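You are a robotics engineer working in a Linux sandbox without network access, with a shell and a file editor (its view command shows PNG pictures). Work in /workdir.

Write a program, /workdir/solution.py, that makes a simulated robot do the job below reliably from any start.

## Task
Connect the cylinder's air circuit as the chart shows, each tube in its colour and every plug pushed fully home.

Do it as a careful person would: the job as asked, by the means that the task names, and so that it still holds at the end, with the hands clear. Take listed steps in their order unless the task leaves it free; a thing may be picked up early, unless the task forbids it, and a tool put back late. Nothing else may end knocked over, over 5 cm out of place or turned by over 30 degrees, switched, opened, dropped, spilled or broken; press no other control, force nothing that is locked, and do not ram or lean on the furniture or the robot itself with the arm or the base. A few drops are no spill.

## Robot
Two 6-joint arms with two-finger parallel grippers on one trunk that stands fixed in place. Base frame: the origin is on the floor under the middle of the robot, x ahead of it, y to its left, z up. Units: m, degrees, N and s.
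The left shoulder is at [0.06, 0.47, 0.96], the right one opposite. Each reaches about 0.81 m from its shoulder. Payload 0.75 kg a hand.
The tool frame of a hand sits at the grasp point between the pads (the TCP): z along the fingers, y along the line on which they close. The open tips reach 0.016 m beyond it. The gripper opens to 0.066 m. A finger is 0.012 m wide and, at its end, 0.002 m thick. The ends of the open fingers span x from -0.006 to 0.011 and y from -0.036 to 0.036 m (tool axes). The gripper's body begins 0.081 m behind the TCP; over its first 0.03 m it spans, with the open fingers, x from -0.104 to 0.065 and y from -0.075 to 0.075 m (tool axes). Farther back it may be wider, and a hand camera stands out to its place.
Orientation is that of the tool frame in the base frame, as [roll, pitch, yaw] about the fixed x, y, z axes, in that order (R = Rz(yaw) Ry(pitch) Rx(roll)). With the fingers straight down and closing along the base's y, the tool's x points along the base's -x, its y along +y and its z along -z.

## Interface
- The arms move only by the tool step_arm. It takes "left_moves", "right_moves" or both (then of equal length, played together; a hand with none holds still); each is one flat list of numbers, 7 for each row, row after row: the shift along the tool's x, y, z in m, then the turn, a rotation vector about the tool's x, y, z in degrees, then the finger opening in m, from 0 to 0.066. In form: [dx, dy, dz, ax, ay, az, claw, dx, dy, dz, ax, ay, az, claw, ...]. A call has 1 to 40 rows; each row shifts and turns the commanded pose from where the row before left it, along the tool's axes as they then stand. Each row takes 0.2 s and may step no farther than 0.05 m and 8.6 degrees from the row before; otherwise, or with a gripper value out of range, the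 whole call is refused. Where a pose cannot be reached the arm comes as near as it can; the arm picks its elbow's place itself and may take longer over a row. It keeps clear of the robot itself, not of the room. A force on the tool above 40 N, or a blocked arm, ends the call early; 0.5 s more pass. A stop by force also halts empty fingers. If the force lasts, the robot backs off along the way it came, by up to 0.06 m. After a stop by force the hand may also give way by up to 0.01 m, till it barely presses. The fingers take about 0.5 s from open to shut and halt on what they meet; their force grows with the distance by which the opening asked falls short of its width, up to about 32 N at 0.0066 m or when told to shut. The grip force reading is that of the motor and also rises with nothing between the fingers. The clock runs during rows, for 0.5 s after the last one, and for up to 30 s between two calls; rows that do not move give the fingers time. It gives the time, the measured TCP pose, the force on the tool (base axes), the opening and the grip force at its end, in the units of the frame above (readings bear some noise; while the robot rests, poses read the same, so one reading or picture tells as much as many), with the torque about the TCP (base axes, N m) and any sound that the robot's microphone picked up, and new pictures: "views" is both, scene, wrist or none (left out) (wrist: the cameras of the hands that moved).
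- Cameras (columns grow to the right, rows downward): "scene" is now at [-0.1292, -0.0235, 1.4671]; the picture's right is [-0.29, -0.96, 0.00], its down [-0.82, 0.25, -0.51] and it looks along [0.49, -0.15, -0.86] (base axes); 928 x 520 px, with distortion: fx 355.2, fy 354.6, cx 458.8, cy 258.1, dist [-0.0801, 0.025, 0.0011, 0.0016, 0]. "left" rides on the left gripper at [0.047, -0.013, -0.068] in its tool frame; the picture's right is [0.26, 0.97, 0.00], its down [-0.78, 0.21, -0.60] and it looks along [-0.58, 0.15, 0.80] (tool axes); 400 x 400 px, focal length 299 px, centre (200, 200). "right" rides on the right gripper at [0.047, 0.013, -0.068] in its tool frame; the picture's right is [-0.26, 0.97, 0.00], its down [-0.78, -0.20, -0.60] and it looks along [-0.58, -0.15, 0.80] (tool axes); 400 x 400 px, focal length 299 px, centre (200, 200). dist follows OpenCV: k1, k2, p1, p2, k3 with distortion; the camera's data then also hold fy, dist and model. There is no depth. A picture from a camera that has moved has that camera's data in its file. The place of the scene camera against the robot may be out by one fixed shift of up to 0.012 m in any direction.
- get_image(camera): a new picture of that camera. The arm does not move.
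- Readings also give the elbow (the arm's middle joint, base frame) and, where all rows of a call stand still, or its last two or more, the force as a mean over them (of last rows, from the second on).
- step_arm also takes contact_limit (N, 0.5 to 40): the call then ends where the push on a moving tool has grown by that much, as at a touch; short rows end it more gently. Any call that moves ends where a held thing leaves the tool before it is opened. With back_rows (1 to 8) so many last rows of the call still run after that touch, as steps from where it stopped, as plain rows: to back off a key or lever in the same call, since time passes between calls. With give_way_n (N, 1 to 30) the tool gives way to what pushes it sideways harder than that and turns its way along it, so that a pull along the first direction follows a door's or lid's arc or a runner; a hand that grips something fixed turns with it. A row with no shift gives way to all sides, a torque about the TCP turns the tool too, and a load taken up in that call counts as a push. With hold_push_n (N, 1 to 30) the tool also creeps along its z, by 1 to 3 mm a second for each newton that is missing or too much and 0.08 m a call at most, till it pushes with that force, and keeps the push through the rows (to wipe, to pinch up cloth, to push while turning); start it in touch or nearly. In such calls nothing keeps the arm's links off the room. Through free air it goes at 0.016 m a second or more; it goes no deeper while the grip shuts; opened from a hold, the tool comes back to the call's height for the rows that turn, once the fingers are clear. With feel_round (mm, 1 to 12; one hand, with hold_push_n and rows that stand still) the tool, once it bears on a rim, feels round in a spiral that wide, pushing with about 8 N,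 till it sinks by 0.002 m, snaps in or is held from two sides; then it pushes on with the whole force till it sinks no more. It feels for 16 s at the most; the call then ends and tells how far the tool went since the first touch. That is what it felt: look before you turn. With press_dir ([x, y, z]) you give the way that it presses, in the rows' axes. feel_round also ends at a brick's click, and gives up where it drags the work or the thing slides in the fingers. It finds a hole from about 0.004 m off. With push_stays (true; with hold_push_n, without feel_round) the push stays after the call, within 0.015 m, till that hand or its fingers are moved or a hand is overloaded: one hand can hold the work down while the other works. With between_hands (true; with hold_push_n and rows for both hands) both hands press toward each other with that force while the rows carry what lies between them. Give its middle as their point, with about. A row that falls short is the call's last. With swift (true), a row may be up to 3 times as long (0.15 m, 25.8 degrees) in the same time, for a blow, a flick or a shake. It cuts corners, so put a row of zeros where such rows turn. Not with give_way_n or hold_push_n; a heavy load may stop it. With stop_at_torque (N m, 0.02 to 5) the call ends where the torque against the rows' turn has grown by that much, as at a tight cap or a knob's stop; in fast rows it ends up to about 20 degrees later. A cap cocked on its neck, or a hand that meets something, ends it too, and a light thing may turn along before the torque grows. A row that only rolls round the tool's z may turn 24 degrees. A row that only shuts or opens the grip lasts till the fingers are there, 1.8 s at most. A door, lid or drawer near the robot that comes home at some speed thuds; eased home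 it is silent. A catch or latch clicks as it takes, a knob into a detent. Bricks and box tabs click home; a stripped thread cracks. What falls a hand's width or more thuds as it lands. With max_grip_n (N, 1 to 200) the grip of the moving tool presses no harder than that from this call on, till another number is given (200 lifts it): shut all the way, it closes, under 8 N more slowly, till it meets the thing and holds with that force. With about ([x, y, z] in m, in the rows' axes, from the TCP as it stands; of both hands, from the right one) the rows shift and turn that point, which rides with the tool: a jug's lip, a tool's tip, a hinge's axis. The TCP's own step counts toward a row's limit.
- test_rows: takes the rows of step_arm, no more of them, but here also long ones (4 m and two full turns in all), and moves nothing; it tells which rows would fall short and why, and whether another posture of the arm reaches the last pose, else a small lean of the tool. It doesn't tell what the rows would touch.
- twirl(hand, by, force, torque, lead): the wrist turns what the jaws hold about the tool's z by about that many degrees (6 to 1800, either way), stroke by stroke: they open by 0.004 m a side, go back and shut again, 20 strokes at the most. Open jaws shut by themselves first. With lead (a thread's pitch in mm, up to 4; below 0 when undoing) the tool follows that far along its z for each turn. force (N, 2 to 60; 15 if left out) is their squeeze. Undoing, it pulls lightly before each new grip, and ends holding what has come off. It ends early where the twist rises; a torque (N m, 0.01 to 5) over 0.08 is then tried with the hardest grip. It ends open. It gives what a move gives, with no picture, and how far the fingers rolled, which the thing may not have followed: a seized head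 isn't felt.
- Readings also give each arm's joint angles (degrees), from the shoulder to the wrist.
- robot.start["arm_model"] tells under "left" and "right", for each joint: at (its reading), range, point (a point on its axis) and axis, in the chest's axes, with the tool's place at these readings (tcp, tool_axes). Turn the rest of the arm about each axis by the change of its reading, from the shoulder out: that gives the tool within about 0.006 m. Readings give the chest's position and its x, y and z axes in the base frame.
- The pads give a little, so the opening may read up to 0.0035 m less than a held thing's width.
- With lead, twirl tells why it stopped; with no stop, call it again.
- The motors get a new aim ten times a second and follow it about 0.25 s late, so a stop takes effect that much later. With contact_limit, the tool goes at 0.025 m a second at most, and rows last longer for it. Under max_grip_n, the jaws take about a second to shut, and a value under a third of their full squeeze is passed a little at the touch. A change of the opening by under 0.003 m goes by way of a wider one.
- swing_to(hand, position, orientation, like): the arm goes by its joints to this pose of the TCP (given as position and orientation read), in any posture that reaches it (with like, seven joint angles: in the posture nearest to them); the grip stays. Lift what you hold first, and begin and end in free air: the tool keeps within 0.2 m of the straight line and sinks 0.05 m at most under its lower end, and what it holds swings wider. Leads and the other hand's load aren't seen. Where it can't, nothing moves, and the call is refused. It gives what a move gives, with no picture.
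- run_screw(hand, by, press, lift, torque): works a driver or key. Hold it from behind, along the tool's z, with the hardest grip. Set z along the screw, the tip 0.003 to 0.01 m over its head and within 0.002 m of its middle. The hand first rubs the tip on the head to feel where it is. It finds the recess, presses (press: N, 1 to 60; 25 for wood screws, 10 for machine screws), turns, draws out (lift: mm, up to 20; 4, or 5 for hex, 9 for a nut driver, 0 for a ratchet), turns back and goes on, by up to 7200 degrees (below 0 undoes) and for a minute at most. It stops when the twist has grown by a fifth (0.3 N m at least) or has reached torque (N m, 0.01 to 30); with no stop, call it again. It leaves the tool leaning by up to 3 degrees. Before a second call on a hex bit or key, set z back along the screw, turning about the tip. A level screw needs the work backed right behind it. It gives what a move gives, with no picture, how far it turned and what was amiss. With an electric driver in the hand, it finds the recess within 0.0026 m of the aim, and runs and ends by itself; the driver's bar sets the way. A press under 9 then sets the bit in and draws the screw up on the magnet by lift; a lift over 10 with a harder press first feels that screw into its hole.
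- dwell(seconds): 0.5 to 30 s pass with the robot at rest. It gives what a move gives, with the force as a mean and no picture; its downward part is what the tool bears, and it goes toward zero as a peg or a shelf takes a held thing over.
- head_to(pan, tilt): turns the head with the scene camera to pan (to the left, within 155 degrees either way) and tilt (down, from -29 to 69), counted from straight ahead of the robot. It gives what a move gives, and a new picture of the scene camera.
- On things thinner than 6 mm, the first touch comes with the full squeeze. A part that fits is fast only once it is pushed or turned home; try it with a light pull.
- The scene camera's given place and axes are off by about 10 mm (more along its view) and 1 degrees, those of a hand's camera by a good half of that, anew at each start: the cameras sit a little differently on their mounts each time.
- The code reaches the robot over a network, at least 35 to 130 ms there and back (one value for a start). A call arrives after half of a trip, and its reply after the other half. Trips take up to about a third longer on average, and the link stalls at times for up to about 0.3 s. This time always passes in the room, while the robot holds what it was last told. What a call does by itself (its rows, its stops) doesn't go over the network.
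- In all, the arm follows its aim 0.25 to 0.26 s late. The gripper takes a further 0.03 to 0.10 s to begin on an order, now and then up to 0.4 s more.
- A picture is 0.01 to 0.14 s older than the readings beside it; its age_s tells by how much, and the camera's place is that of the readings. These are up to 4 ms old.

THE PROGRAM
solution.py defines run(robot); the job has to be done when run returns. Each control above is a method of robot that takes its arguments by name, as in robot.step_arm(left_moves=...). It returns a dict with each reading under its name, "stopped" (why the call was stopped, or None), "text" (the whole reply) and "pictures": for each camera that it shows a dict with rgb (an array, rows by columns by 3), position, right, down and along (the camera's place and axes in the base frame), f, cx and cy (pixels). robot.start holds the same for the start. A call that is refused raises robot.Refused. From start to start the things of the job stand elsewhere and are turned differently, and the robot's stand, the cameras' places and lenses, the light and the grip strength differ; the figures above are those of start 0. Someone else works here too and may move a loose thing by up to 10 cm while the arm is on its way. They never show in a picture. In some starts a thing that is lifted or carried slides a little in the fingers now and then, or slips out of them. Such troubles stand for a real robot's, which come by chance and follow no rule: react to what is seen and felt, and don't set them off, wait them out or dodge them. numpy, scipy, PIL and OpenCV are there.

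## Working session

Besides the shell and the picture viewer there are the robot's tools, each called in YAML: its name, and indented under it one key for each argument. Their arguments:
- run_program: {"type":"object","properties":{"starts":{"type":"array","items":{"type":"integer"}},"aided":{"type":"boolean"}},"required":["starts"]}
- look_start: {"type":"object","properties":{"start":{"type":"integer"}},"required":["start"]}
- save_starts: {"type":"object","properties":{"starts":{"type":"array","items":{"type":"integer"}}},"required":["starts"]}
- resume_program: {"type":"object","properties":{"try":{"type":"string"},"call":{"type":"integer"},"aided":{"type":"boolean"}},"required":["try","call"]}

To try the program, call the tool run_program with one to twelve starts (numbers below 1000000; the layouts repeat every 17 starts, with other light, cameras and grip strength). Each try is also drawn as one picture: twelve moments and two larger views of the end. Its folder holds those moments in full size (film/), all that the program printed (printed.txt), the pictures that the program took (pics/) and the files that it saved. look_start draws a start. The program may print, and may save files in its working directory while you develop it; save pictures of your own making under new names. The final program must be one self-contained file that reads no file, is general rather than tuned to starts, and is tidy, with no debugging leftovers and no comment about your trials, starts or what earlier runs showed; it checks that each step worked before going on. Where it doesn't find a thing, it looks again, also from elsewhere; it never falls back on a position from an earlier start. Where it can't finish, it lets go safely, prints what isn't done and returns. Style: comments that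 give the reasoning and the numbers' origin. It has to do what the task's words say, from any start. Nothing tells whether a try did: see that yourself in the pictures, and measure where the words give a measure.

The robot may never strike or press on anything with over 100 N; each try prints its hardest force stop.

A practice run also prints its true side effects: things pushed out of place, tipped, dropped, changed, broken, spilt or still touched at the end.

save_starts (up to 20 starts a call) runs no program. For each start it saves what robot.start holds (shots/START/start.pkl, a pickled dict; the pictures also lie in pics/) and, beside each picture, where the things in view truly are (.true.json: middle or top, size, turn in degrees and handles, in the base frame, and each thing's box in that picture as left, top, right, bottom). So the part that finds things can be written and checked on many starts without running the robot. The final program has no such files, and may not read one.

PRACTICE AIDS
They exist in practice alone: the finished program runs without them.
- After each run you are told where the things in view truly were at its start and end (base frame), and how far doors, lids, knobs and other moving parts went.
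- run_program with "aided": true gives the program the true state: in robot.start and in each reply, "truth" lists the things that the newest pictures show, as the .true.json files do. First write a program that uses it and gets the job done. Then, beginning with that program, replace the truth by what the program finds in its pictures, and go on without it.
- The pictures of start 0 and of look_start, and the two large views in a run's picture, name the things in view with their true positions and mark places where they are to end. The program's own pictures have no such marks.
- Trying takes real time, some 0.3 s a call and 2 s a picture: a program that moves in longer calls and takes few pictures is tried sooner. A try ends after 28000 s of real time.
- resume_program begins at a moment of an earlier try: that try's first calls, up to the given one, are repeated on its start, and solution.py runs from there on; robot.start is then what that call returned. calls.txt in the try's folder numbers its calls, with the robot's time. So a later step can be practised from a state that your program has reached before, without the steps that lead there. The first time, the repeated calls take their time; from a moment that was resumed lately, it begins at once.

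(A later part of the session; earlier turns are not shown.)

```bash
cd /workdir/dev/parts; cat 10_geometry.py 20_arm.py 30_bench.py
```

```text
from collections import namedtuple

import cv2
import numpy as np
from scipy.optimize import least_squares
from scipy.spatial.transform import Rotation

UP = np.array([0.0, 0.0, 1.0])


def unit(v):
    return v / np.linalg.norm(v, axis=-1, keepdims=True)


def rot_y(degrees):
    c, s = np.cos(np.radians(degrees)), np.sin(np.radians(degrees))
    return np.array([[c, 0, s], [0, 1, 0], [-s, 0, c]])


def rot_z(degrees):
    c, s = np.cos(np.radians(degrees)), np.sin(np.radians(degrees))
    return np.array([[c, -s, 0], [s, c, 0], [0, 0, 1]])


def rot_about(vector):
    """Rotation matrix of a rotation vector in radians."""
    return cv2.Rodrigues(np.asarray(vector, float))[0]


def bearing(v):
    return np.degrees(np.arctan2(v[1], v[0]))


def heading(degrees):
    return rot_z(degrees)[:, 0]


def angle_between(a, b):
    return np.degrees(np.arccos(np.clip(unit(a) @ unit(b), -1, 1)))


def leaning(azimuth, lean):
    """Tool axes with the fingers leaning from straight down toward an azimuth, camera underneath."""
    return rot_z(azimuth) @ rot_y(180 - lean)


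# Link lengths and joint ranges from robot.start["arm_model"]; its third joint is fixed and left out.
UPPER_ARM, ELBOW_CRANK, FOREARM, HAND = 0.3059, 11.31, 0.300, 0.1997
SHOULDER = {"left": np.array([0.06, 0.47, 0.96]), "right": np.array([0.06, -0.47, 0.96])}
MIRROR = {"left": np.array([-1, 1, 1, -1, 1, -1]), "right": np.ones(6)}
JOINT_LOW = np.array([-170, -98, 24, -168, -100, -170])
JOINT_HIGH = np.array([170, 67, 168, 168, 121, 170])
# How far the joints yield to a load, N m per radian: measured as torque against the lag of the readings.
STIFFNESS = np.array([290, 230, 200, 40, 140, 40.0])


def forward(hand, joints):
    """TCP, tool axes, elbow and wrist at these joint angles."""
    q = joints * MIRROR[hand]
    axes = rot_z(q[0])
    elbow = SHOULDER[hand] + (axes @ rot_y(q[1] + ELBOW_CRANK))[:, 2] * UPPER_ARM
    axes = axes @ rot_y(q[1] + q[2])
    wrist = elbow + axes[:, 2] * FOREARM
    axes = axes @ rot_z(q[3]) @ rot_y(q[4]) @ rot_z(q[5])
    return wrist + axes[:, 2] * HAND, axes, elbow, wrist


def inverse(hand, place, axes, near=None):
    """Joint angles for a pose, of the two wrist postures the one nearer to `near`; None if out of reach."""
    reach = place - axes[:, 2] * HAND - SHOULDER[hand]
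    d = np.linalg.norm(reach)
    if not 0.05 < d < UPPER_ARM + FOREARM:
        return None
    bend = np.degrees(np.arccos((d * d - UPPER_ARM**2 - FOREARM**2) / (2 * UPPER_ARM * FOREARM)))
    rise = np.degrees(np.arccos(reach[2] / d) - np.arccos((d * d + UPPER_ARM**2 - FOREARM**2) / (2 * d * UPPER_ARM)))
    m = (rot_z(bearing(reach)) @ rot_y(rise + bend)).T @ axes
    roll, pitch = bearing(m[:, 2]), np.degrees(np.arccos(np.clip(m[2, 2], -1, 1)))
    spin = bearing(((rot_z(roll) @ rot_y(pitch)).T @ m)[:, 0])
    found = []
    for wrist in ((roll, pitch, spin), (roll + 180, -pitch, spin + 180)):
        q = np.array([bearing(reach), rise - ELBOW_CRANK, bend + ELBOW_CRANK, *wrist]) * MIRROR[hand]
        q[3:] = (q[3:] + 180) % 360 - 180
        if np.all((JOINT_LOW <= q) & (q <= JOINT_HIGH)):
            found.append(q)
    near = np.zeros(6) if near is None else near
    return min(found, key=lambda q: np.abs(q - near)[3:].sum() + abs(q[3]), default=None)


def jacobian(hand, joints):
    """Shift of the TCP (rows 0-2) and turn of the tool (rows 3-5) for each radian of each joint."""
    place, axes = forward(hand, joints)[:2]
    columns = []
    for step in np.eye(6) * 0.01:
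        p, a = forward(hand, joints + step)[:2]
        columns.append(np.r_[p - place, cv2.Rodrigues(a @ axes.T)[0].ravel()] / np.radians(0.01))
    return np.array(columns).T


def with_wrist_fixed(hand, joints, place):
    """These joint angles with the first three changed so that the TCP is at `place`."""
    q = joints.copy()
    for _ in range(12):
        miss = place - forward(hand, q)[0]
        if np.linalg.norm(miss) < 1e-5:
            break
        q[:3] += np.clip(np.degrees(np.linalg.lstsq(jacobian(hand, q)[:3, :3], miss, rcond=0.02)[0]), -8, 8)
        q = np.clip(q, JOINT_LOW, JOINT_HIGH)
    return q


class Arm:
    """One arm, moved by its joints so that their friction and give can be allowed for.

    A joint only starts to turn once its aim leads it by the friction's dead band. So each aim
    is the wanted angle, plus that lead toward the side the joint is to turn to, plus a bias
    (sag and the like) that is learned from where each free move came to rest.
    """

    def __init__(self, robot, hand):
        self.robot, self.hand = robot, hand
        self.bias, self.side = np.zeros(6), np.zeros(6)
        self.wanted = np.delete(robot.start[hand + "_joint angles"], 2).astype(float)
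        self.read(robot.start)
        self.opening = self.gap
        self.command, self.aim = (self.place, self.axes), self.joints

    def read(self, reply):
        h = self.hand
        self.reply = reply
        self.place = np.array(reply[h + "_position"])
        self.axes = Rotation.from_euler("xyz", reply[h + "_orientation"], degrees=True).as_matrix()
        self.gap = reply[h + "_finger_gap"]
        self.force, self.moment = np.array(reply[h + "_force"]), np.array(reply[h + "_moment"])
        q = np.delete(reply[h + "_joint angles"], 2).astype(float)
        # With the wrist nearly straight its two roll joints trade angles freely; that is no error.
        if np.abs(q - self.wanted)[[3, 5]].max() < 15:
            q[[3, 5]] = self.wanted[[3, 5]]
        # The joint readings are rounded to 0.1 degrees, 1 mm at the hand; the TCP's reading is finer.
        self.joints = with_wrist_fixed(h, q, self.place)

    def dead_band(self, joints):
        """Lead at which each joint starts to turn, in degrees; the shoulder's grows with its load."""
        lever = np.linalg.norm((forward(self.hand, joints)[3] - SHOULDER[self.hand])[:2])
        return np.array([0.1, 2.1 * lever, 0.25, 0.0, 0.15, 0.0])

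    def send(self, aims, **options):
        """Plays joint aims as rows of step_arm; False if the robot stopped early.

        The robot rounds rows to 0.1 mm and 0.01 degrees. They are rounded here first, so that
        the commanded pose, from which each row starts, stays known.
        """
        rows = []
        place, axes = self.command
        for aim in aims:
            goal, goal_axes = forward(self.hand, aim)[:2]
            turn = np.degrees(np.linalg.norm(cv2.Rodrigues(axes.T @ goal_axes)[0]))
            for left in range(int(1 + max(np.linalg.norm(goal - place) / 0.049, turn / 8.5)), 0, -1):
                shift = np.round((goal - place) @ axes / left, 4)
                turn = np.round(np.degrees(cv2.Rodrigues(axes.T @ goal_axes)[0].ravel()) / left, 2)
                rows.append([*shift, *turn, self.opening])
                place, axes = place + axes @ shift, axes @ rot_about(np.radians(turn))
        self.command, self.aim = (place, axes), aims[-1]
        for first in range(0, len(rows), 40):
            moves = {self.hand + "_moves": [float(x) for row in rows[first:first + 40] for x in row]}
            self.read(self.robot.step_arm(**moves, **options))
            if self.reply["stopped"] or "out of reach" in self.reply["text"]:
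                self.rest()
                return False
        return True

    def rest(self):
        """After a move that the robot ended by itself, its command is where the hand is."""
        self.wanted = np.delete(self.reply[self.hand + "_joint angles"], 2).astype(float)
        self.command, self.aim = (self.place, self.axes), self.joints

    def swing(self, joints):
        """Goes to these joint angles by an absolute command, which also clears what error the rows have summed up."""
        place, axes = forward(self.hand, joints + self.bias)[:2]
        orientation = Rotation.from_matrix(axes).as_euler("xyz", degrees=True)
        self.wanted = joints
        self.read(self.robot.swing_to(hand=self.hand, position=place.tolist(), orientation=orientation.tolist(),
                                      like=np.insert(joints, 2, 0).tolist()))
        self.command, self.aim = (place, axes), joints + self.bias

    def follow(self, path, push=None, **options):
        """Moves through joint angles. With `push` (N, base axes) the hand ends pressing so on what it meets."""
        aims, anchor = [], self.joints.copy()
        for q in path:
            turning = np.abs(q - anchor) > [0.03, 0.12, 0.06, 0.1, 0.1, 0.1]
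            self.side[turning] = np.sign(q - anchor)[turning]
            anchor[turning] = q[turning]
            aims.append(q + self.bias + self.side * self.dead_band(q))
        if push is not None:
            aims[-1] = aims[-1] + np.degrees(jacobian(self.hand, path[-1])[:3].T @ push / STIFFNESS)
        self.wanted = path[-1]
        done = self.send(aims, **options)
        if done and push is None:
            self.bias = np.clip(self.bias + (self.wanted - self.joints) * [1, 1, 1, 0, 0.5, 0], -3, 3)
        return done

    def bear(self, force, lever):
        """Shifts the aim so that the hand, touching at `lever` from the TCP, feels just this force.

        The arm is far stiffer along its reach than up and down, so an aim that merely lies lower would also push sideways.
        """
        excess = np.r_[self.force - force, self.moment - np.cross(lever, force)]
        return self.send([self.aim + np.degrees(jacobian(self.hand, self.joints).T @ excess / STIFFNESS)])

    def path_to(self, place, goal, start=None, step=0.025):
        """Joint path on which the TCP goes straight to `place` while the wrist joints turn evenly to those of `goal`."""
        q = self.joints if start is None else start
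        begin, wrist = forward(self.hand, q)[0], q[3:].copy()
        n = int(1 + max(np.linalg.norm(place - begin) / step, np.linalg.norm(goal[3:] - wrist) / 6))
        path = []
        for i in range(1, n + 1):
            q = with_wrist_fixed(self.hand, np.r_[q[:3], wrist + (goal[3:] - wrist) * i / n], begin + (place - begin) * i / n)
            path.append(q)
        return path

    def travel(self, place, axes, step=0.025, **options):
        goal = inverse(self.hand, place, axes, self.joints)
        return goal is not None and self.follow(self.path_to(place, goal, step=step), **options)

    def nearby(self, place, turn=(0, 0, 0)):
        """Joint angles for a place close by, with the tool turned a little from how it was last wanted.

        The solution is damped and cares little for yaw, as the wrist is often nearly straight, where it cannot yaw.
        """
        q, weights = self.wanted.copy(), np.array([1, 1, 1, 0.1, 0.1, 0.02])
        axes = rot_about(turn) @ forward(self.hand, q)[1]
        for _ in range(3):
            j = jacobian(self.hand, q) * weights[:, None]
            p, a = forward(self.hand, q)[:2]
            miss = np.r_[place - p, cv2.Rodrigues(axes @ a.T)[0].ravel()] * weights
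            q += np.degrees(np.linalg.solve(j.T @ j + 0.02**2 * np.eye(6), j.T @ miss))
        return with_wrist_fixed(self.hand, np.clip(q, JOINT_LOW, JOINT_HIGH), place)

    def settle(self, place, across=0.0007, height=0.0015, tries=5):
        """Small moves until the TCP reads within these distances of `place`."""
        for _ in range(tries):
            miss = place - self.place
            if np.hypot(*miss[:2]) < across and abs(miss[2]) < height:
                break
            # Reversing the shoulder for a small error of height would spoil more than it mends.
            self.follow([self.nearby(place - UP * miss[2] * (abs(miss[2]) < height))])


# The circuit on the chart: tube colour and its two ports. M is the main valve, P the push-button
# valve, A and B the distributor, C and R the cylinder's ends.
CIRCUIT = [("red", "R", "M2"), ("red", "C", "M4"), ("yellow", "M14", "P2"), ("blue", "P1", "A"), ("blue", "M1", "B")]

# The board is one fixed assembly, square to the bench. Its measures are in mm from the top of port
# M14, taken from the hand cameras' pictures: ports as (x, y), parts as (x0, x1, y0, y1, top).
TABLE, PORT_TOP = 0.740, 0.791
PORTS = {name: np.array([x, y, 0]) / 1000 for name, (x, y) in {
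    "M14": (0, 0), "M1": (-26, -64), "M4": (26, -42), "M2": (26, -88), "C": (140, 69), "R": (140, -51),
    "P2": (50, 102), "P1": (50, 144), "B": (-35, 114), "A": (-35, 164)}.items()}
PARTS = {name: np.array(box) / 1000 for name, box in {
    "plate": (-100, 173, -135, 220, -35), "valve": (-56, 42, -109, 17, -13), "silencers": (-78, -56, -92, -35, -18),
    "button valve": (17, 66, 77, 205, -13), "button": (34, 66, 170, 202, 10), "distributor": (-63, -17, 88, 185, -13),
    "hose": (-92, -63, 170, 186, -15), "cylinder": (112, 150, -110, 88, -13)}.items()}

# The chart is 0.42 m wide and leans back by 30 degrees.
CHART_HALF_WIDTH, CHART_LEAN = 0.21, 0.57
# The robot's own deck, with the margin that test_rows keeps from it.
DECK_FRONT, DECK_TOP = 0.178, 0.86

# A plug is a coloured sleeve, a hex nut and a stem. Its middle is where sleeve and nut meet.
SLEEVE, PLUG_RADIUS, TIP, STEM = 0.018, 0.0063, 0.020, 0.012
# A tube lets its free plug lie this far from the port of the other; held up, that plug hangs below and ahead of the hand.
TETHER, HANGS_BELOW, HANGS_AHEAD = 0.31, 0.31, 0.06
# The two corners of a finger's end in the tool frame, the one on the camera's side first.
FINGERTIP = np.array([[0.0072, 0, 0.016], [-0.0022, 0, 0.016]])


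def hand_points(hand, opening):
    """Points on the outside of a hand, in its tool frame; the first eight are the fingertips' corners."""
    def box(xs, ys, zs):
        return [(x, y, z) for x in xs for y in ys for z in zs]

    points = []
    for share in (0, 0.15, 0.3, 0.5, 0.75, 1):
        x, y = FINGERTIP[:, 0] + np.array([0.024, -0.027]) * share, opening / 2 + 0.002 + 0.028 * share
        points += box(x, (-y, -opening / 2, opening / 2, y), [FINGERTIP[0, 2] - 0.074 * share])
    camera = -0.013 if hand == "left" else 0.013
    points += box((0.04, 0.065), camera + np.array([-0.012, 0, 0.012]), (-0.068, -0.09))
    points += box((-0.02, 0.02), np.linspace(-0.075, 0.075, 11), (-0.081, -0.108))
    points += box((-0.12, -0.1, -0.08, -0.05), (-0.02, -0.007, 0.007, 0.02), (-0.107, -0.13, -0.15))
    points += box((-0.035, 0.035), (-0.035, 0, 0.035), (-0.13, -0.16, -0.19, -0.22))
    return np.array(points)


class Bench:
    """Where the board is, which ports are plugged, and how high things stand on the bench."""

    def __init__(self, origin, chart, chart_yaw, plugged=()):
        self.origin, self.chart, self.chart_yaw, self.plugged = origin, chart, chart_yaw, set(plugged)

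    def port(self, name):
        return self.origin + PORTS[name]

    def fixed_colour(self, colour):
        """Points on things of this colour that might be taken for a lying plug: seated plugs, blue collars, the supply hose."""
        seated = [self.port(name) + UP * h for c, *ports in CIRCUIT for name in ports for h in (0.013, 0.021) if c == colour and name in self.plugged]
        hose = [self.origin + [x, 0.178, z] for x, z in ((-0.066, -0.022), (-0.075, -0.022), (-0.084, -0.024), (-0.087, -0.032))]
        return seated + ([self.port(name) - UP * 0.003 for name in PORTS] + hose) * (colour == "blue")

    def height(self, points, margin=0.0):
        """Top of what stands under each point or within `margin` of it."""
        ports = [(x - 0.008, x + 0.008, y - 0.008, y + 0.008, 0.035 * (name in self.plugged)) for name, (x, y, _) in PORTS.items()]
        x0, x1, y0, y1, top = np.array([*PARTS.values(), *ports]).T
        x, y = np.moveaxis(points[..., None, :2] - self.origin[:2], -1, 0)
        margin = np.asarray(margin)[..., None]
        over = (x0 - margin < x) & (x < x1 + margin) & (y0 - margin < y) & (y < y1 + margin)
        behind, along, _ = np.moveaxis((points - self.chart) @ rot_z(self.chart_yaw), -1, 0)
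        chart = TABLE + (behind + margin[..., 0] + 0.01) / CHART_LEAN * (np.abs(along) < CHART_HALF_WIDTH + margin[..., 0] + 0.01)
        deck = DECK_TOP * (points[..., 0] < DECK_FRONT + margin[..., 0])
        return np.maximum.reduce([np.where(over, PORT_TOP + top, TABLE).max(-1), chart, deck])

    def clearance(self, hand, place, axes, opening):
        """Least height of the hand over the bench, the fingertips apart. Far from them its place is less sure."""
        local = hand_points(hand, opening)[8:]
        points = place + local @ axes.T
        return (points[:, 2] - self.height(points, 0.003 + 0.08 * np.linalg.norm(local, axis=1))).min()


def within_reach(hand, place, axes, near=None):
    """Joint angles for a pose if the arm has room there for the small moves that follow, else None."""
    q = inverse(hand, place, axes, near)
    margin = np.array([5, 3, 6, 8, 5, 8])
    return q if q is not None and np.all((JOINT_LOW + margin <= q) & (q <= JOINT_HIGH - margin)) else None


def seat(slant, flipped=False):
    """Middle and direction, in the tool frame, of a plug that is well gripped with the fingers at `slant` to it.

    The fingertips reach past the axis by nearly the plug's radius, and stay behind the nut:
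    gripped by the nut, which is wider than the sleeve, a plug pivots at a light touch.
    """
    s, c = np.sin(np.radians(slant)), np.cos(np.radians(slant))
    tip, below = np.array([[s, 0, c], [-c, 0, s]]) * [-1 if flipped else 1, 1, 1]
    return tip * ((FINGERTIP @ tip).max() + 0.003) + below * ((FINGERTIP @ below).max() - 0.0057), tip


def grasp_pose(middle, tip, slant, roll=0, flipped=False):
    """TCP and tool axes to grip a plug with the fingers at `slant` to its direction, rolled about it."""
    above = rot_about(tip * np.radians(roll)) @ unit(UP - tip * tip[2])
    s, c = np.sin(np.radians(slant)), np.cos(np.radians(slant))
    z, x = c * tip - s * above, (s * tip + c * above) * (-1 if flipped else 1)
    axes = np.c_[x, np.cross(z, x), z]
    return middle - axes @ seat(slant, flipped)[0], axes


def plugging_pose(port, azimuth, slant):
    """TCP and tool axes with a plug home in a port."""
    axes = leaning(azimuth, slant)
    return port + UP * (TIP - STEM) - axes @ seat(slant)[0], axes
```

```bash
cd /workdir/dev/parts; cat 50_hand.py
```

```text
class Hand(Arm):
    """An arm with its camera, and what it can do with a plug."""

    def __init__(self, robot, hand):
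        super().__init__(robot, hand)
        self.outward = 1 if hand == "left" else -1
        given = View(robot.start["pictures"][hand])
        self.mount = (given.place - self.place) @ self.axes, self.axes.T @ given.axes
        self.shift, self.shift_match = np.zeros(3), 0
        # How the board appears to this arm in its plugging posture: shifted by `offset`, turned by `tilt`.
        self.offset, self.tilt = np.zeros(3), np.eye(3)
        self.held, self.grasp = None, None

    def look(self, tilt=np.eye(3)):
        """A new view, with a known error of the hand's orientation taken out. Its camera also tells where the hand has settled."""
        picture = self.robot.get_image(camera=self.hand)["pictures"][self.hand]
        given = View(picture)
        self.axes = given.axes @ self.mount[1].T
        self.place = given.place - self.axes @ self.mount[0]
        self.joints = with_wrist_fixed(self.hand, self.joints, self.place)
        if self.gap > 0.06 and self.shift_match < 0.25:
            shift, match = camera_shift(given, self.place, self.axes, self.gap)
            if match > self.shift_match:
                self.shift, self.shift_match = shift, match
        given.place = self.place + tilt.T @ (given.place + given.axes @ self.shift - self.place)
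        given.axes = tilt.T @ given.axes
        return given

    def carry(self, bench, place, axes, height=0.0, step=0.04):
        """Up, across and down to a pose, crossing at `height` or as much higher as the hand needs to clear the bench."""
        for _ in range(3):
            goal = inverse(self.hand, place, axes, self.joints)
            if goal is None:
                return False
            for level in (height or min(self.place[2], place[2])) + np.arange(0, 0.25, 0.02):
                up = self.path_to(np.r_[self.place[:2], max(self.place[2], level)], self.joints, step=step)
                across = self.path_to(np.r_[place[:2], max(place[2], level)], goal, up[-1], step)
                if min(bench.clearance(self.hand, *forward(self.hand, q)[:2], self.opening) for q in across[:-1] + up[-1:]) > 0.02:
                    break
            if self.follow(up + across + self.path_to(place, goal, across[-1])):
                return True
            if self.reply["stopped"]:
                return False
        return False

    def park(self, bench):
        """Out of the scene camera's way, and of the other arm's."""
        place, axes = np.array([0.3, 0.5 * self.outward, 1.1]), leaning(-30 * self.outward, 10)
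        if np.linalg.norm(self.place - place) > 0.03:
            self.opening = 0.066 if self.place[2] > 0.9 else self.opening
            if bench:
                self.carry(bench, place, axes, 1.0, 0.048)
            self.opening = 0.066
            self.swing(inverse(self.hand, place, axes))
            self.send([self.aim])

    def survey(self, bench):
        """Learns where this arm's readings put the board, from nearly the posture in which it plugs. True if it is seen."""
        centre = bench.origin + [0.04, 0.04, 0]
        for turn in (0, 15, -15):
            azimuth = bearing(centre - SHOULDER[self.hand]) + turn
            self.carry(bench, centre - heading(azimuth) * 0.17 + UP * 0.13, leaning(azimuth, 25))
            self.robot.dwell(seconds=0.5)
            view = self.look()
            origin, tilt, count = refine_board(view, *fit_board(view, bench.origin, self.place, 0.012, 1.5)[:2], self.place)
            dbg('survey', self.hand, 'shift', mm(self.shift), '%.2f' % self.shift_match, mm(origin - bench.origin), deg(tilt), count) #D
            dbg_pic(view, 'survey', [self.place + tilt @ (origin + p - self.place) for p in PORTS.values()]) #D
            if count >= 5 and np.linalg.norm(origin - bench.origin) < 0.05:
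                self.offset, self.tilt = origin - bench.origin, tilt
                return True
        return False

    def see_held(self, view, colour, tilt=np.eye(3)):
        """Finds the plug between the fingers anew, in the tool frame; it may have slid. False if none is there."""
        axes = tilt.T @ self.axes
        for shift, turn in ((0.002, 4), (0.006, 10)):
            middle, tip, match = fit_plug(view, colour, self.place + axes @ self.held.middle, axes @ self.held.tip, shift, turn)
            dbg('  held %.2f gap %.4f' % (match, self.gap), seat_text(Plug((middle - self.place) @ axes, tip @ axes))) #D
            if match > 0.3:
                self.held = Plug((middle - self.place) @ axes, tip @ axes)
                return True
        dbg_pic(view, 'notheld') #D
        return False

    def grip(self, colour, grasp, lift):
        """Shuts the fingers, lifts, and checks that they hold the plug. Lets go if they do not."""
        self.opening, self.grasp, self.held = 0.0, grasp, Plug(*seat(grasp.slant, grasp.flipped))
        self.send([self.aim])
        # A sleeve reads 11.5 mm between the pads, a nut 13.5.
        if 0.0102 < self.gap < 0.0145 and self.follow([self.nearby(self.place + UP * lift)]) and self.see_held(self.look(), colour):
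            return True
        dbg('  missed, gap', self.gap) #D
        self.let_go()
        return False

    def pick(self, bench, colour, plug, grasp, ways):
        """Takes up a plug that the scene camera has shown. False, with the hand empty, if that fails."""
        def pose(plug):
            return grasp_pose(plug.middle, rot_z(grasp.swing) @ plug.tip, grasp.slant, grasp.roll, grasp.flipped)

        place, axes = pose(plug)
        self.opening = 0.05
        seen = self.carry(bench, place + UP * 0.07, axes, 0.95) and find_near(self.look(), colour, bench, plug, 0.035, UP)
        # The scene camera tells best how far the plug lies from the board, the hand's camera how it is turned.
        grasp = seen and best_grasp(bench, Plug(plug.middle, seen.tip), [way for way in ways_of(self.hand, ways) if way[3] == grasp.flipped])
        dbg('  grasp', grasp) #D
        if not grasp:
            return False
        self.opening = GRASP_OPENING
        place, axes = pose(seen)
        seen = self.travel(place + UP * 0.02, axes) and find_near(self.look(), colour, bench, seen, 0.015, UP)
        if not seen:
            return False
        place = pose(seen)[0]
        self.settle(place + UP * 0.009, 0.001, 0.003)
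        self.follow([self.nearby(place)], push=np.zeros(3))
        if self.place[2] > place[2] + 0.001 and self.force[2] < 8:
            self.follow([self.nearby(place)], push=-2 * UP)
        dbg('  down', mm(self.place - place), self.force) #D
        return self.grip(colour, grasp, 0.025)

    def let_go(self):
        """Opens a little and draws the fingers back along themselves, then up."""
        self.opening, self.held = GRASP_OPENING, None
        self.send([self.aim])
        back = self.place - self.axes[:, 2] * 0.035 + UP * 0.01
        self.follow([self.nearby(back), self.nearby(back + UP * 0.04)])

    def tip_place(self):
        return self.place + self.tilt.T @ self.axes @ (self.held.middle + self.held.tip * TIP)

    def move_tip(self, target):
        """Brings the held plug's tip to a place close by, pointing straight down."""
        turn = np.cross(self.tilt.T @ self.axes @ self.held.tip, -UP)
        lever = rot_about(turn) @ (self.tip_place() - self.place)
        return self.follow([self.nearby(target - lever, turn)])

    def plugging_axes(self, azimuth):
        return self.tilt @ leaning(azimuth, np.degrees(np.arctan2(self.held.tip[0], self.held.tip[2])))

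    def hang(self, bench, point):
        """Lifts the whole tube and brings its free plug to hang at this point."""
        place, azimuth = hanging_pose(self.hand, point)
        done = self.carry(bench, place, self.plugging_axes(azimuth), 1.15)
        self.robot.dwell(seconds=1.5)
        dbg_scene('hang') #D
        return done

    def take_over(self, bench, colour, giver):
        """Takes the free plug of the tube that the other hand holds, in mid-air, and then the whole tube."""
        # Both arms reach this point with ease, and it is above all that stands on the board.
        plug = Plug(np.array([0.33, 0, 0.89]), -UP)
        azimuth = bearing(plug.middle - SHOULDER[self.hand])
        ahead, grasp = heading(azimuth), Grasp(0, self.hand, 53, 0, 0, False)
        if not giver.hang(bench, plug.middle):
            return False
        for short, within in ((0.13, 0.12), (0.04, 0.02), (0, 0.01), (0, 0.008)):
            axes = leaning(azimuth, grasp.slant + np.degrees(np.arcsin(-plug.tip @ ahead)))
            place = plug.middle - axes @ seat(grasp.slant)[0] - ahead * short
            moved = self.carry(bench, place, axes) if short > 0.1 else self.travel(place, axes, 0.015)
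            plug = moved and find_near(self.look(), colour, bench, plug, within, ahead)
            if not plug or plug.tip[2] > -0.7:
                return False
        self.settle(plug.middle - self.axes @ seat(grasp.slant)[0], 0.001, 0.001)
        if not self.grip(colour, grasp, 0.03):
            return False
        # The hands now change heights, so that the plug which is let go already hangs from its tube.
        if not (self.travel(np.r_[(self.place - ahead * 0.08)[:2], 1.17], self.axes)
                and giver.travel(np.r_[giver.place[:2], 0.925], giver.axes)):
            return False
        dbg_scene('seesaw') #D
        giver.let_go()
        giver.park(bench)
        return True

    def lay_tail(self, bench, site, port):
        """Sets the tube's free plug down beyond a site, from where it then trails toward the port."""
        spot = landing(site)
        midway = np.r_[(spot + 0.55 * (port - spot))[:2], 0.96]
        goal = inverse(self.hand, midway, self.plugging_axes(bearing(midway - SHOULDER[self.hand])), self.joints)
        if goal is None or not self.hang(bench, spot + UP * 0.07):
            return False
        down = self.path_to(self.place - UP * 0.06, self.joints, step=0.015)
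        return self.follow(down + self.path_to(midway, goal, down[-1], 0.02))

    def put_down(self, bench, sites, crossing):
        """Lays the held plug down at the best site that its grasp allows, coming from behind so that its tube trails."""
        for _, site in sites:
            if can_grasp(bench, self.hand, site, self.grasp.slant, 0, self.grasp.flipped):
                place, axes = grasp_pose(*site, self.grasp.slant, 0, self.grasp.flipped)
                above = next(point for back in (0.1, 0.05, 0) if within_reach(self.hand, point := place - site.tip * back + UP * (0.07 + back / 2), axes) is not None)
                if self.carry(bench, above, axes, crossing) and self.travel(place + UP * 0.02, axes):
                    self.follow([self.nearby(place + UP * 0.004)])
                    self.let_go()
                    return True
                break
        return False

    def see_port(self, bench, colour, name, spread, depth):
        """Looks at the held plug and at the port; gives the port's place, or None."""
        view = self.look(self.tilt)
        if not self.see_held(view, colour, self.tilt):
            return None
        port, match = fit_port(view, bench.port(name) + self.offset, spread, depth)
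        dbg('  port', name, '%.2f' % match, mm(port - bench.port(name) - self.offset), 'tip', mm(self.tip_place() - port), 'tilt', (mm(self.tilt.T @ self.axes @ self.held.tip)[:2] * 0.057).round(1)) #D
        dbg_pic(view, 'port' + name, [port + heading(a) * 0.0075 for a in range(0, 360, 30)], [self.tip_place()]) #D
        if match < 0.2:
            return None
        self.offset = port - bench.port(name)
        return port

    def insert(self, bench, colour, name, height):
        """Pushes the held plug home into a port and lets go. False, with the plug still held if it is, where that fails."""
        azimuth = approach(bench, self.hand, name, self.grasp.slant)
        if azimuth is None:
            return False
        # From right above, the port lies on the picture's border. So it is measured from behind and
        # beside, where it shows whole next to the plug, and from above only the aim is checked.
        lookouts = np.array([[-0.035, 0.012 * self.outward, 0.018], [-0.018, 0.013 * self.outward, 0.007], [0, 0, 0.005]]) @ rot_z(azimuth).T
        axes = self.plugging_axes(azimuth)
        lever = self.tilt.T @ axes @ (self.held.middle + self.held.tip * TIP)
        if not self.carry(bench, bench.port(name) + self.offset + lookouts[0] - lever, axes, height):
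            return False
        for attempt in range(3):
            port = self.see_port(bench, colour, name, 0.006, 0.008)
            if port is not None and self.move_tip(port + lookouts[1]):
                port = self.see_port(bench, colour, name, 0.002, 0.004)
            if port is not None and self.move_tip(port + lookouts[2]):
                checked = self.see_port(bench, colour, name, 0.0015, 0.0002)
                if self.press_home(bench, colour, name, port if checked is None else checked, azimuth):
                    dbg_seated(self, bench, colour, name) #D
                    self.let_go()
                    return True
            if self.gap < 0.009:
                return False
            self.follow([self.nearby(self.place + UP * 0.015)])
            self.move_tip(bench.port(name) + self.offset + rot_z(25 * (-1) ** attempt) @ lookouts[0])
        return False

    def feel(self, rows=5, lift=0.0, **options):
        """A call in which the robot guides the hand by force itself."""
        step = (UP * lift / rows @ self.command[1]).tolist()
        self.read(self.robot.step_arm(**{self.hand + "_moves": [*step, 0, 0, 0, self.opening] * rows}, **options))
        self.rest()

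    def press_home(self, bench, colour, name, port, azimuth):
        """From just above a port, finds its bore and pushes the plug in. True if it snaps home."""
        lever = self.tip_place() - self.place
        self.settle(port + UP * 0.004 - lever)
        dbg('  settled', mm(self.tip_place() - port)) #D
        self.follow([self.nearby(port - UP * 0.006 - lever)], push=np.zeros(3))
        dbg('  touch', mm(self.tip_place() - port), self.force) #D
        if self.tip_place()[2] > port[2] - 0.003:
            dbg_touch(self, bench, colour, name) #D
            self.feel(hold_push_n=5, feel_round=4, press_dir=(-UP @ self.command[1]).tolist())
            dbg('  felt', mm(self.tip_place() - port), self.force, (self.reply['stopped'] or '')[28:60]) #D
        if np.hypot(*(self.tip_place() - port)[:2]) > 0.0065:
            return False
        methods = ['bear', 'hold'][::1 if (len(bench.plugged) + start_no()) % 2 else -1]
        for method in methods:
            if method == 'bear':
                for ahead, aside, down in ((0, 0, 10), (0, 0, 15), (0, 0, 20), (-6, 0, 22), (6, 0, 22), (0, 5, 25), (0, -5, 25)):
                    if "snap" not in self.reply["text"]:
                        self.bear(rot_z(azimuth) @ [ahead, aside, down], lever)
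                        dbg('  bear', ahead, aside, down, mm(self.tip_place() - port), (self.force @ rot_z(azimuth)).round(1), self.moment) #D
            else:
                for force in (10, 15, 20):
                    if "snap" not in self.reply["text"]:
                        self.feel(6, hold_push_n=force, give_way_n=2, press_dir=(-UP @ self.command[1]).tolist())
                        dbg('  hold', force, mm(self.tip_place() - port), (self.force @ rot_z(azimuth)).round(1), self.moment) #D
        snapped = "snap" in self.reply["text"]
        self.bear(np.zeros(3), lever)
        for force in (6, 10):
            self.bear(-force * UP, lever)
            dbg('  pull', force, mm(self.tip_place() - port), (self.force @ rot_z(azimuth)).round(1)) #D
        self.bear(np.zeros(3), lever)
        self.wanted = self.joints
        return snapped
```

```bash
cd /workdir/dev/parts; cat 35_plan.py 60_job.py ../devhooks.py
```

```text
Plug = namedtuple("Plug", "middle tip")
Grasp = namedtuple("Grasp", "cost hand slant swing roll flipped")

# The fingers' slant to a plug, in degrees, the best first. At the port it is also their lean from upright.
# Below 50 the gripper's motor meets the table at the grasp; above 66 the camera no longer sees the port.
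PLUGGING_SLANTS = (55, 52, 58, 61, 64, 66)
GRASP_OPENING = 0.026


def approach(bench, hand, name, slant):
    """Azimuth from which this hand has room to push a plug into a port at this slant, or None."""
    port = bench.port(name)
    straight = bearing(port - SHOULDER[hand])
    for azimuth in straight + np.array([0, -6, 6, -12, 12, -18, 18]):
        place, axes = plugging_pose(port, azimuth, slant)
        if all(within_reach(hand, place + UP * h, axes) is not None for h in (0, 0.06)) and bench.clearance(hand, place, axes, GRASP_OPENING) > 0.006:
            return azimuth
    return None


def can_grasp(bench, hand, plug, slant, roll, flipped):
    place, axes = grasp_pose(*plug, slant, roll, flipped)
    if any(within_reach(hand, place + UP * h, axes) is None for h in (0, 0.07)):
        return False
    fingertips = place + hand_points(hand, GRASP_OPENING)[:8] @ axes.T
    return (fingertips[:, 2] - bench.height(fingertips, 0.002)).min() > -0.004 and bench.clearance(hand, place, axes, GRASP_OPENING) > 0.006


def best_grasp(bench, plug, ways, rolls=(0, -8, 8)):
    """The most forgiving grasp that is in reach and clear, or None. `ways` lists (cost, hand, slant, flipped).

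    `swing` is how far the hand is turned off the plug's direction; the closing pads bring the plug into line.
    """
    choices = [Grasp(cost + (swing / 12) ** 2 + abs(roll) / 5, hand, slant, swing, roll, flipped)
               for cost, hand, slant, flipped in ways for swing in (0, -10, 10, -20, 20, -28, 28) for roll in rolls]
    return next((g for g in sorted(choices)
                 if can_grasp(bench, g.hand, Plug(plug.middle, rot_z(g.swing) @ plug.tip), g.slant, g.roll, g.flipped)), None)


def plugging_ways(bench, name):
    """The ways to hold a plug in which it can go straight on into this port."""
    return [(abs(slant - 55) / 5, hand, slant, False) for hand in SHOULDER for slant in PLUGGING_SLANTS
            if approach(bench, hand, name, slant) is not None]


# Ways to hold a plug that is only handed over, and ways to hold one that is only laid somewhere better.
LIFTING_WAYS = [(abs(slant - 65) / 15, hand, slant, False) for hand in SHOULDER for slant in (65, 55, 75, 90)]
CARRYING_WAYS = [(abs(slant - 90) / 15, hand, slant, flipped) for hand in SHOULDER
                 for slant, flipped in ((90, False), (75, False), (105, False), (60, False), (90, True), (75, True), (105, True))]


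def ways_of(hand, ways):
    return [way for way in ways if way[1] == hand]


def hanging_pose(hand, point):
    """TCP and azimuth from which a tube's free plug hangs at this point."""
    azimuth = bearing(point - SHOULDER[hand])
    return point - heading(azimuth) * HANGS_AHEAD + UP * HANGS_BELOW, azimuth


def landing(site):
    """Where to set a free plug down so that it is dragged to a site; dragging is what turns it to point away from its port."""
    return site.middle + site.tip * 0.05


def can_hang(hand, site):
    place, azimuth = hanging_pose(hand, landing(site))
    return all(within_reach(hand, place + UP * h, leaning(azimuth, 55)) is not None for h in (0, 0.07))


def is_open_table(bench, point):
    """Whether a point is well clear of the board, the chart, and the bench's edges, 0.23 m in front of port M14 and 0.5 m to either side."""
    x, y, _ = point - bench.origin
    return x > -0.16 and abs(y - 0.04) < 0.47 and bench.height(point, 0.03) <= TABLE


def grasp_cost(bench, plug, ways):
    grasp = best_grasp(bench, plug, ways, (0,))
    return grasp.cost if grasp else 12


def tail_sites(bench, anchor, ways, distance):
    """Where, at this distance from port `anchor` and pointing away from it, a plug is well grasped in one of these ways.

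    Gives (cost, plug), the best first. A tail only lands near where it is aimed, so each site counts by its surroundings.
    """
    plugs = [Plug(bench.port(anchor) * [1, 1, 0] + heading(a) * distance + UP * (TABLE + PLUG_RADIUS), heading(a)) for a in range(0, 360, 10)]
    usable = [is_open_table(bench, plug.middle) and is_open_table(bench, landing(plug)) for plug in plugs]
    costs = np.array([np.mean([grasp_cost(bench, Plug(plug.middle, rot_z(turn) @ plug.tip), ways) for turn in (-25, 0, 25)]) if good else 12
                      for plug, good in zip(plugs, usable)])
    around = (np.roll(costs, 1) + 2 * costs + np.roll(costs, -1)) / 4
    return [(around[i], plugs[i]) for i in np.argsort(around) if costs[i] < 12]


def rest_sites(bench, ways):
    """Like tail_sites, for a tube with both ends free: beside the board and pointing at it."""
    plugs = [Plug(np.r_[bench.origin[:2] + [x, 0.04 + 0.25 * side], TABLE + PLUG_RADIUS], heading(turn - 90 * side))
             for side in (-1, 1) for x in (-0.05, 0, 0.05) for turn in (-25, 0, 25)]
    return sorted(((cost, plug) for plug in plugs if (cost := grasp_cost(bench, plug, ways)) < 12), key=lambda site: site[0])


Route = namedtuple("Route", "cost hand port ways site")


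def routes(bench, ports):
    """By which hand and into which of its ports a tube's next plug can go, and where its other plug is then to lie."""
    free, found = [name for name in ports if name not in bench.plugged], []
    for name in free:
        ways, sites = plugging_ways(bench, name), [(0, None)]
        if len(free) == 2:
            after = Bench(bench.origin, bench.chart, bench.chart_yaw, bench.plugged | {name})
            sites = tail_sites(after, name, plugging_ways(after, free[free[0] == name]), TETHER)
        for hand in SHOULDER:
            best = next(((cost, site) for cost, site in sites if site is None or can_hang(hand, site)), None)
            if best and ways_of(hand, ways):
                found.append(Route(best[0], hand, name, ways_of(hand, ways), best[1]))
    return found


Move = namedtuple("Move", "cost kind plug grasp ways route")


class Job:
    def __init__(self, robot):
        self.robot = robot
        self.hands = {side: Hand(robot, side) for side in SHOULDER}
        self.bench, self.scene_shift, self.scene_turn = None, np.zeros(3), np.eye(3)

    def park(self):
        for hand in self.hands.values():
            hand.park(self.bench)

    def scene(self):
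        self.park()
        return View(self.robot.get_image(camera="scene")["pictures"]["scene"], self.scene_shift, self.scene_turn)

    def survey(self):
        """Finds board and chart, and brings the three cameras into agreement about them. True if that worked."""
        self.park()
        for pan, tilt in ((0, 48), (8, 42), (-8, 54)):
            view = View(self.robot.head_to(pan=pan, tilt=tilt)["pictures"]["scene"])
            origin = find_marked(view, BOARD_MARKS, (0.25, 0.65), (-0.35, 0.3), PORT_TOP, [0])[1]
            origin, turn, match = fit_board(view, origin, view.place, 0.008, 0.8)
            if match > 0.5:
                break
        else:
            return False
        given = view.axes
        view.axes, view.place = turn.T @ given, view.place + UP * (PORT_TOP - origin[2])
        shift, origin[2] = UP * (PORT_TOP - origin[2]), PORT_TOP
        chart, yaw = find_marked(view, CHART_MARKS, origin[0] + np.array([0.12, 0.4]), origin[1] + np.array([-0.3, 0.35]), TABLE, range(-10, 11, 2))[1:]
        self.bench = Bench(origin, chart, yaw)
        for hand in self.hands.values():
            if not hand.survey(self.bench):
                return False
            hand.park(self.bench)
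        # The two arms together know better where the board is than the scene camera does.
        error = np.mean([hand.offset for hand in self.hands.values()], 0) * [1, 1, 0]
        self.bench = Bench(origin + error, chart + error, yaw)
        for hand in self.hands.values():
            hand.offset -= error
        self.scene_shift, self.scene_turn = (shift + error) @ given, given.T @ view.axes
        dbg('bench', self.bench.origin.round(3), 'scene error', mm(error), [mm(h.offset) for h in self.hands.values()]) #D
        return True

    def loose_plugs(self, colour, anchor):
        """Lying plugs of a colour; with an `anchor`, only the one whose tube leads to that port."""
        bench, view = self.bench, self.scene()
        count = sum(name not in bench.plugged for c, *ports in CIRCUIT for name in ports if c == colour)
        found = [(match, plug) for match, plug in find_lying(view, colour, bench)
                 if np.all(np.abs(plug.middle - bench.origin - [0.03, 0.04, 0])[:2] < [0.29, 0.55])]
        plugs = [plug for match, plug in found[:count] if match > 0.4]
        dbg_pic(view, 'scene_' + colour, [p.middle + p.tip * d for p in plugs for d in (0, 0.02)], [p.middle for m, p in found[count:count + 3]]) #D
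        dbg('scene', colour, *['%.2f (%d,%d) %d;' % (m, *mm(p.middle - bench.origin)[:2], bearing(p.tip)) for m, p in found[:count + 1]]) #D
        if anchor:
            plugs = [plug for plug in plugs if np.linalg.norm(plug.middle - bench.port(anchor)) < TETHER + 0.05]
            gaps = gaps_along_tube(view, colour, bench.port(anchor) + UP * 0.02, [plug.middle - plug.tip * 0.01 for plug in plugs])
            dbg('  gaps', gaps) #D
            plugs = [plugs[gaps.argmin()]] if plugs else []
        return plugs

    def resting_sites(self, anchor, ways):
        return tail_sites(self.bench, anchor, ways, TETHER - 0.03) if anchor else rest_sites(self.bench, ways)

    def moves(self, plugs, ports, anchor):
        """All that can be done next with one of these plugs: plug it in, hand its tube over, or lay it where it is better grasped."""
        bench, found = self.bench, []
        for route in routes(bench, ports):
            other = "left" if route.hand == "right" else "right"
            sites = self.resting_sites(anchor, route.ways)
            for plug in plugs:
                choices = [("plug in", 0, route.ways)] + [("hand over", 5, ways_of(other, LIFTING_WAYS))] * (not anchor)
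                for way in CARRYING_WAYS:
                    cost = next((cost for cost, site in sites if can_grasp(bench, way[1], site, way[2], 0, way[3])), None)
                    choices += [] if cost is None else [("lay down", 9 + cost, [way])]
                for kind, cost, ways in choices:
                    grasp = best_grasp(bench, plug, ways)
                    if grasp:
                        found.append(Move(route.cost + cost + grasp.cost, kind, plug, grasp, ways, route))
        return found

    def make(self, move, colour, anchor):
        """Carries out a move, and ends with both hands empty."""
        bench, route = self.bench, move.route
        picker, hand = self.hands[move.grasp.hand], self.hands[route.hand]
        going = picker.pick(bench, colour, move.plug, move.grasp, move.ways) and move.kind != "lay down"
        if going and move.kind == "hand over":
            going = hand.take_over(bench, colour, picker)
        if going and route.site:
            going = hand.lay_tail(bench, route.site, bench.port(route.port))
        if going and hand.insert(bench, colour, route.port, 0.88):
            bench.plugged.add(route.port)
        for hand in self.hands.values():
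            if hand.held and not (hand.gap > 0.003 and hand.put_down(bench, self.resting_sites(anchor, route.ways), 0.88 if anchor else 1.1)):
                hand.let_go()

    def connect(self, colour, ports):
        tried = []
        for _ in range(8):
            plugged = [name for name in ports if name in self.bench.plugged]
            if len(plugged) == 2:
                return True
            anchor = plugged[0] if plugged else None

            def cost(move):
                """What was tried at the same place before, and so has failed, gives way to something else."""
                return move.cost + 4 * sum(np.linalg.norm(old.plug.middle - move.plug.middle) < 0.02 and old.kind == move.kind
                                           and old.grasp.hand == move.grasp.hand for old in tried)

            move = min(self.moves(self.loose_plugs(colour, anchor), ports, anchor), key=cost, default=None)
            if move:
                dbg('MOVE', colour, move.kind, move.route.hand, move.route.port, '%.1f' % move.cost, tuple(move.grasp[1:]), mm(move.plug.middle - self.bench.origin), move.route.site and (mm(move.route.site.middle - self.bench.origin)[:2], round(bearing(move.route.site.tip)))) #D
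                tried.append(move)
                self.make(move, colour, anchor)
        return False


def run(robot):
    job = Job(robot)
    if not job.survey():
        print("Not done: the board was not found.")
        return
    for colour, *ports in CIRCUIT:
        if not job.connect(colour, ports):
            print("Not done:", colour, "tube between", *ports)
    job.park()

# ---- development only ----
import pickle, time, os
LOG=[]
def near(r,name,p):
    c=[t for t in r.get('truth',[]) if t['name']==name]
    return min(c,key=lambda t:np.linalg.norm(np.array(t['centre'])-p)) if c else None
def plugs(r,col): return [(t['centre'],t.get('yaw'),t.get('tilt')) for t in r.get('truth',[]) if t['name']==col+' tube plug']
def said(r): return [l for l in r['text'].split('\n') if not l.startswith(('left','right','chest','head','t:'))]
def mm(v): return (np.asarray(v)*1000).round(1)
class Spy:
    """logs every call"""
    def __init__(s,robot): s._r=robot; s.start=robot.start; s.Refused=robot.Refused; s.n=0; s.log=[]
    def __getattr__(s,name):
        f=getattr(s._r,name)
        def g(**kw):
            r=f(**kw); s.n+=1
            s.log.append((s.n,name,kw,{k:v for k,v in r.items() if k!='pictures'}))
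            if r.get('stopped') and 'it sank' not in r['stopped']: dbg('!!',name,'t',r.get('t'),'stopped:',r['stopped'],[ (r[h+'_position'],r[h+'_force'],r[h+'_joint angles']) for h in ('left','right') if h+'_moves' in kw])
            for l in r['text'].split('\n'):
                if l.startswith('heard') or 'out of reach' in l: dbg('  ',l)
            return r
        return g
    def dump(s): pickle.dump(s.log,open('log.pkl','wb'))
M14S=[(.481,-.074),(.478,-.057),(.442,-.009),(.425,.069),(.469,.039),(.39,-.018),(.388,-.09),(.378,-.085),(.37,-.005),(.37,-.084),(.46,-.005),(.424,.052),(.378,-.067),(.487,-.106),(.436,-.082),(.363,-.129),(.382,.077)]
def start_no(): return int(os.getcwd().split('start')[-1].split('_')[0])
PICS=[]
def snap(robot,cam,tag,A=None):
    r=robot.get_image(camera=cam); p=r['pictures'][cam]
    PICS.append(dict(tag=tag,cam=cam,pic=p,truth=r.get('truth'),place=None if A is None else A.place,axes=None if A is None else A.axes,gap=None if A is None else A.gap)); return r
def dump_pics():
    for p in PICS:
        if 'rgb' in p['pic']: p['pic']=dict(p['pic']); p['pic']['png']=cv2.imencode('.png',p['pic'].pop('rgb'))[1]
    pickle.dump(PICS,open('pics.pkl','wb'))
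ROBOT=None; _LOGF=None
def dbg(*a):
    global _LOGF
    if _LOGF is None: _LOGF=open('dbg.txt','w')
    print('%3d'%ROBOT.n,*a,file=_LOGF,flush=True)
def deg(R): return np.degrees(cv2.Rodrigues(R)[0].ravel()).round(1)
def seat_text(p):
    m,t=p; below=np.array([-abs(t[2])*np.sign(t[0])*np.sign(t[2]),0,abs(t[0])])
    return 'ahead %.1f deep %.1f y %.1f slant %.0f side %.0f'%(1000*(m@t-(FINGERTIP@t).max()),1000*((FINGERTIP@below).max()-m@below),m[1]*1000,np.degrees(np.arctan2(t[0],t[2])),np.degrees(t[1]))
def dbg_pic(view,tag,a=(),b=()):
    im=np.ascontiguousarray(np.clip(view.rgb,0,255).astype(np.uint8)[...,::-1])
    for pts,col in((a,(0,255,0)),(b,(255,0,255))):
        for u in view.project(np.array(pts).reshape(-1,3)):
            if np.all(np.abs(u)<5000): cv2.circle(im,tuple(np.round(u*8).astype(int)),10,col,-1,cv2.LINE_AA,3)
    cv2.imwrite('d%03d_%s.jpg'%(ROBOT.n,tag),im,[1,92])
def dbg_scene(tag):
    if DBG_SCENES: dbg_pic(View(ROBOT.get_image(camera='scene')['pictures']['scene']),tag)
def dbg_seated(h,bench,colour,name):
    if DBG_SCENES:
        v=h.look(h.tilt); h.see_held(v,colour,h.tilt); dbg('  seated tip',mm(h.tip_place()-bench.port(name)-h.offset)); dbg_pic(v,'seated'+name,[h.tip_place()],[bench.port(name)+h.offset])
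def dbg_touch(h,bench,colour,name):
    if DBG_SCENES:
        v=h.look(h.tilt); h.see_held(v,colour,h.tilt); p,m=fit_port(v,bench.port(name)+h.offset,0.002,0.003); t=h.tip_place()
        ray=p-v.place; q=v.place+ray*(t[2]-v.place[2])/ray[2]
        dbg('  at touch: port %.2f'%m,mm(p-bench.port(name)-h.offset),'tip-port',mm(t-p),'tip-port on plane',mm(t-q)); dbg_pic(v,'touch'+name,[p+heading(a)*0.0075 for a in range(0,360,30)],[t])
DBG_SCENES=True
_run=run
def run(robot):
    global ROBOT
    ROBOT=Spy(robot)
    try: MAIN(ROBOT)
    finally: ROBOT.dump()
MAIN=_run
```

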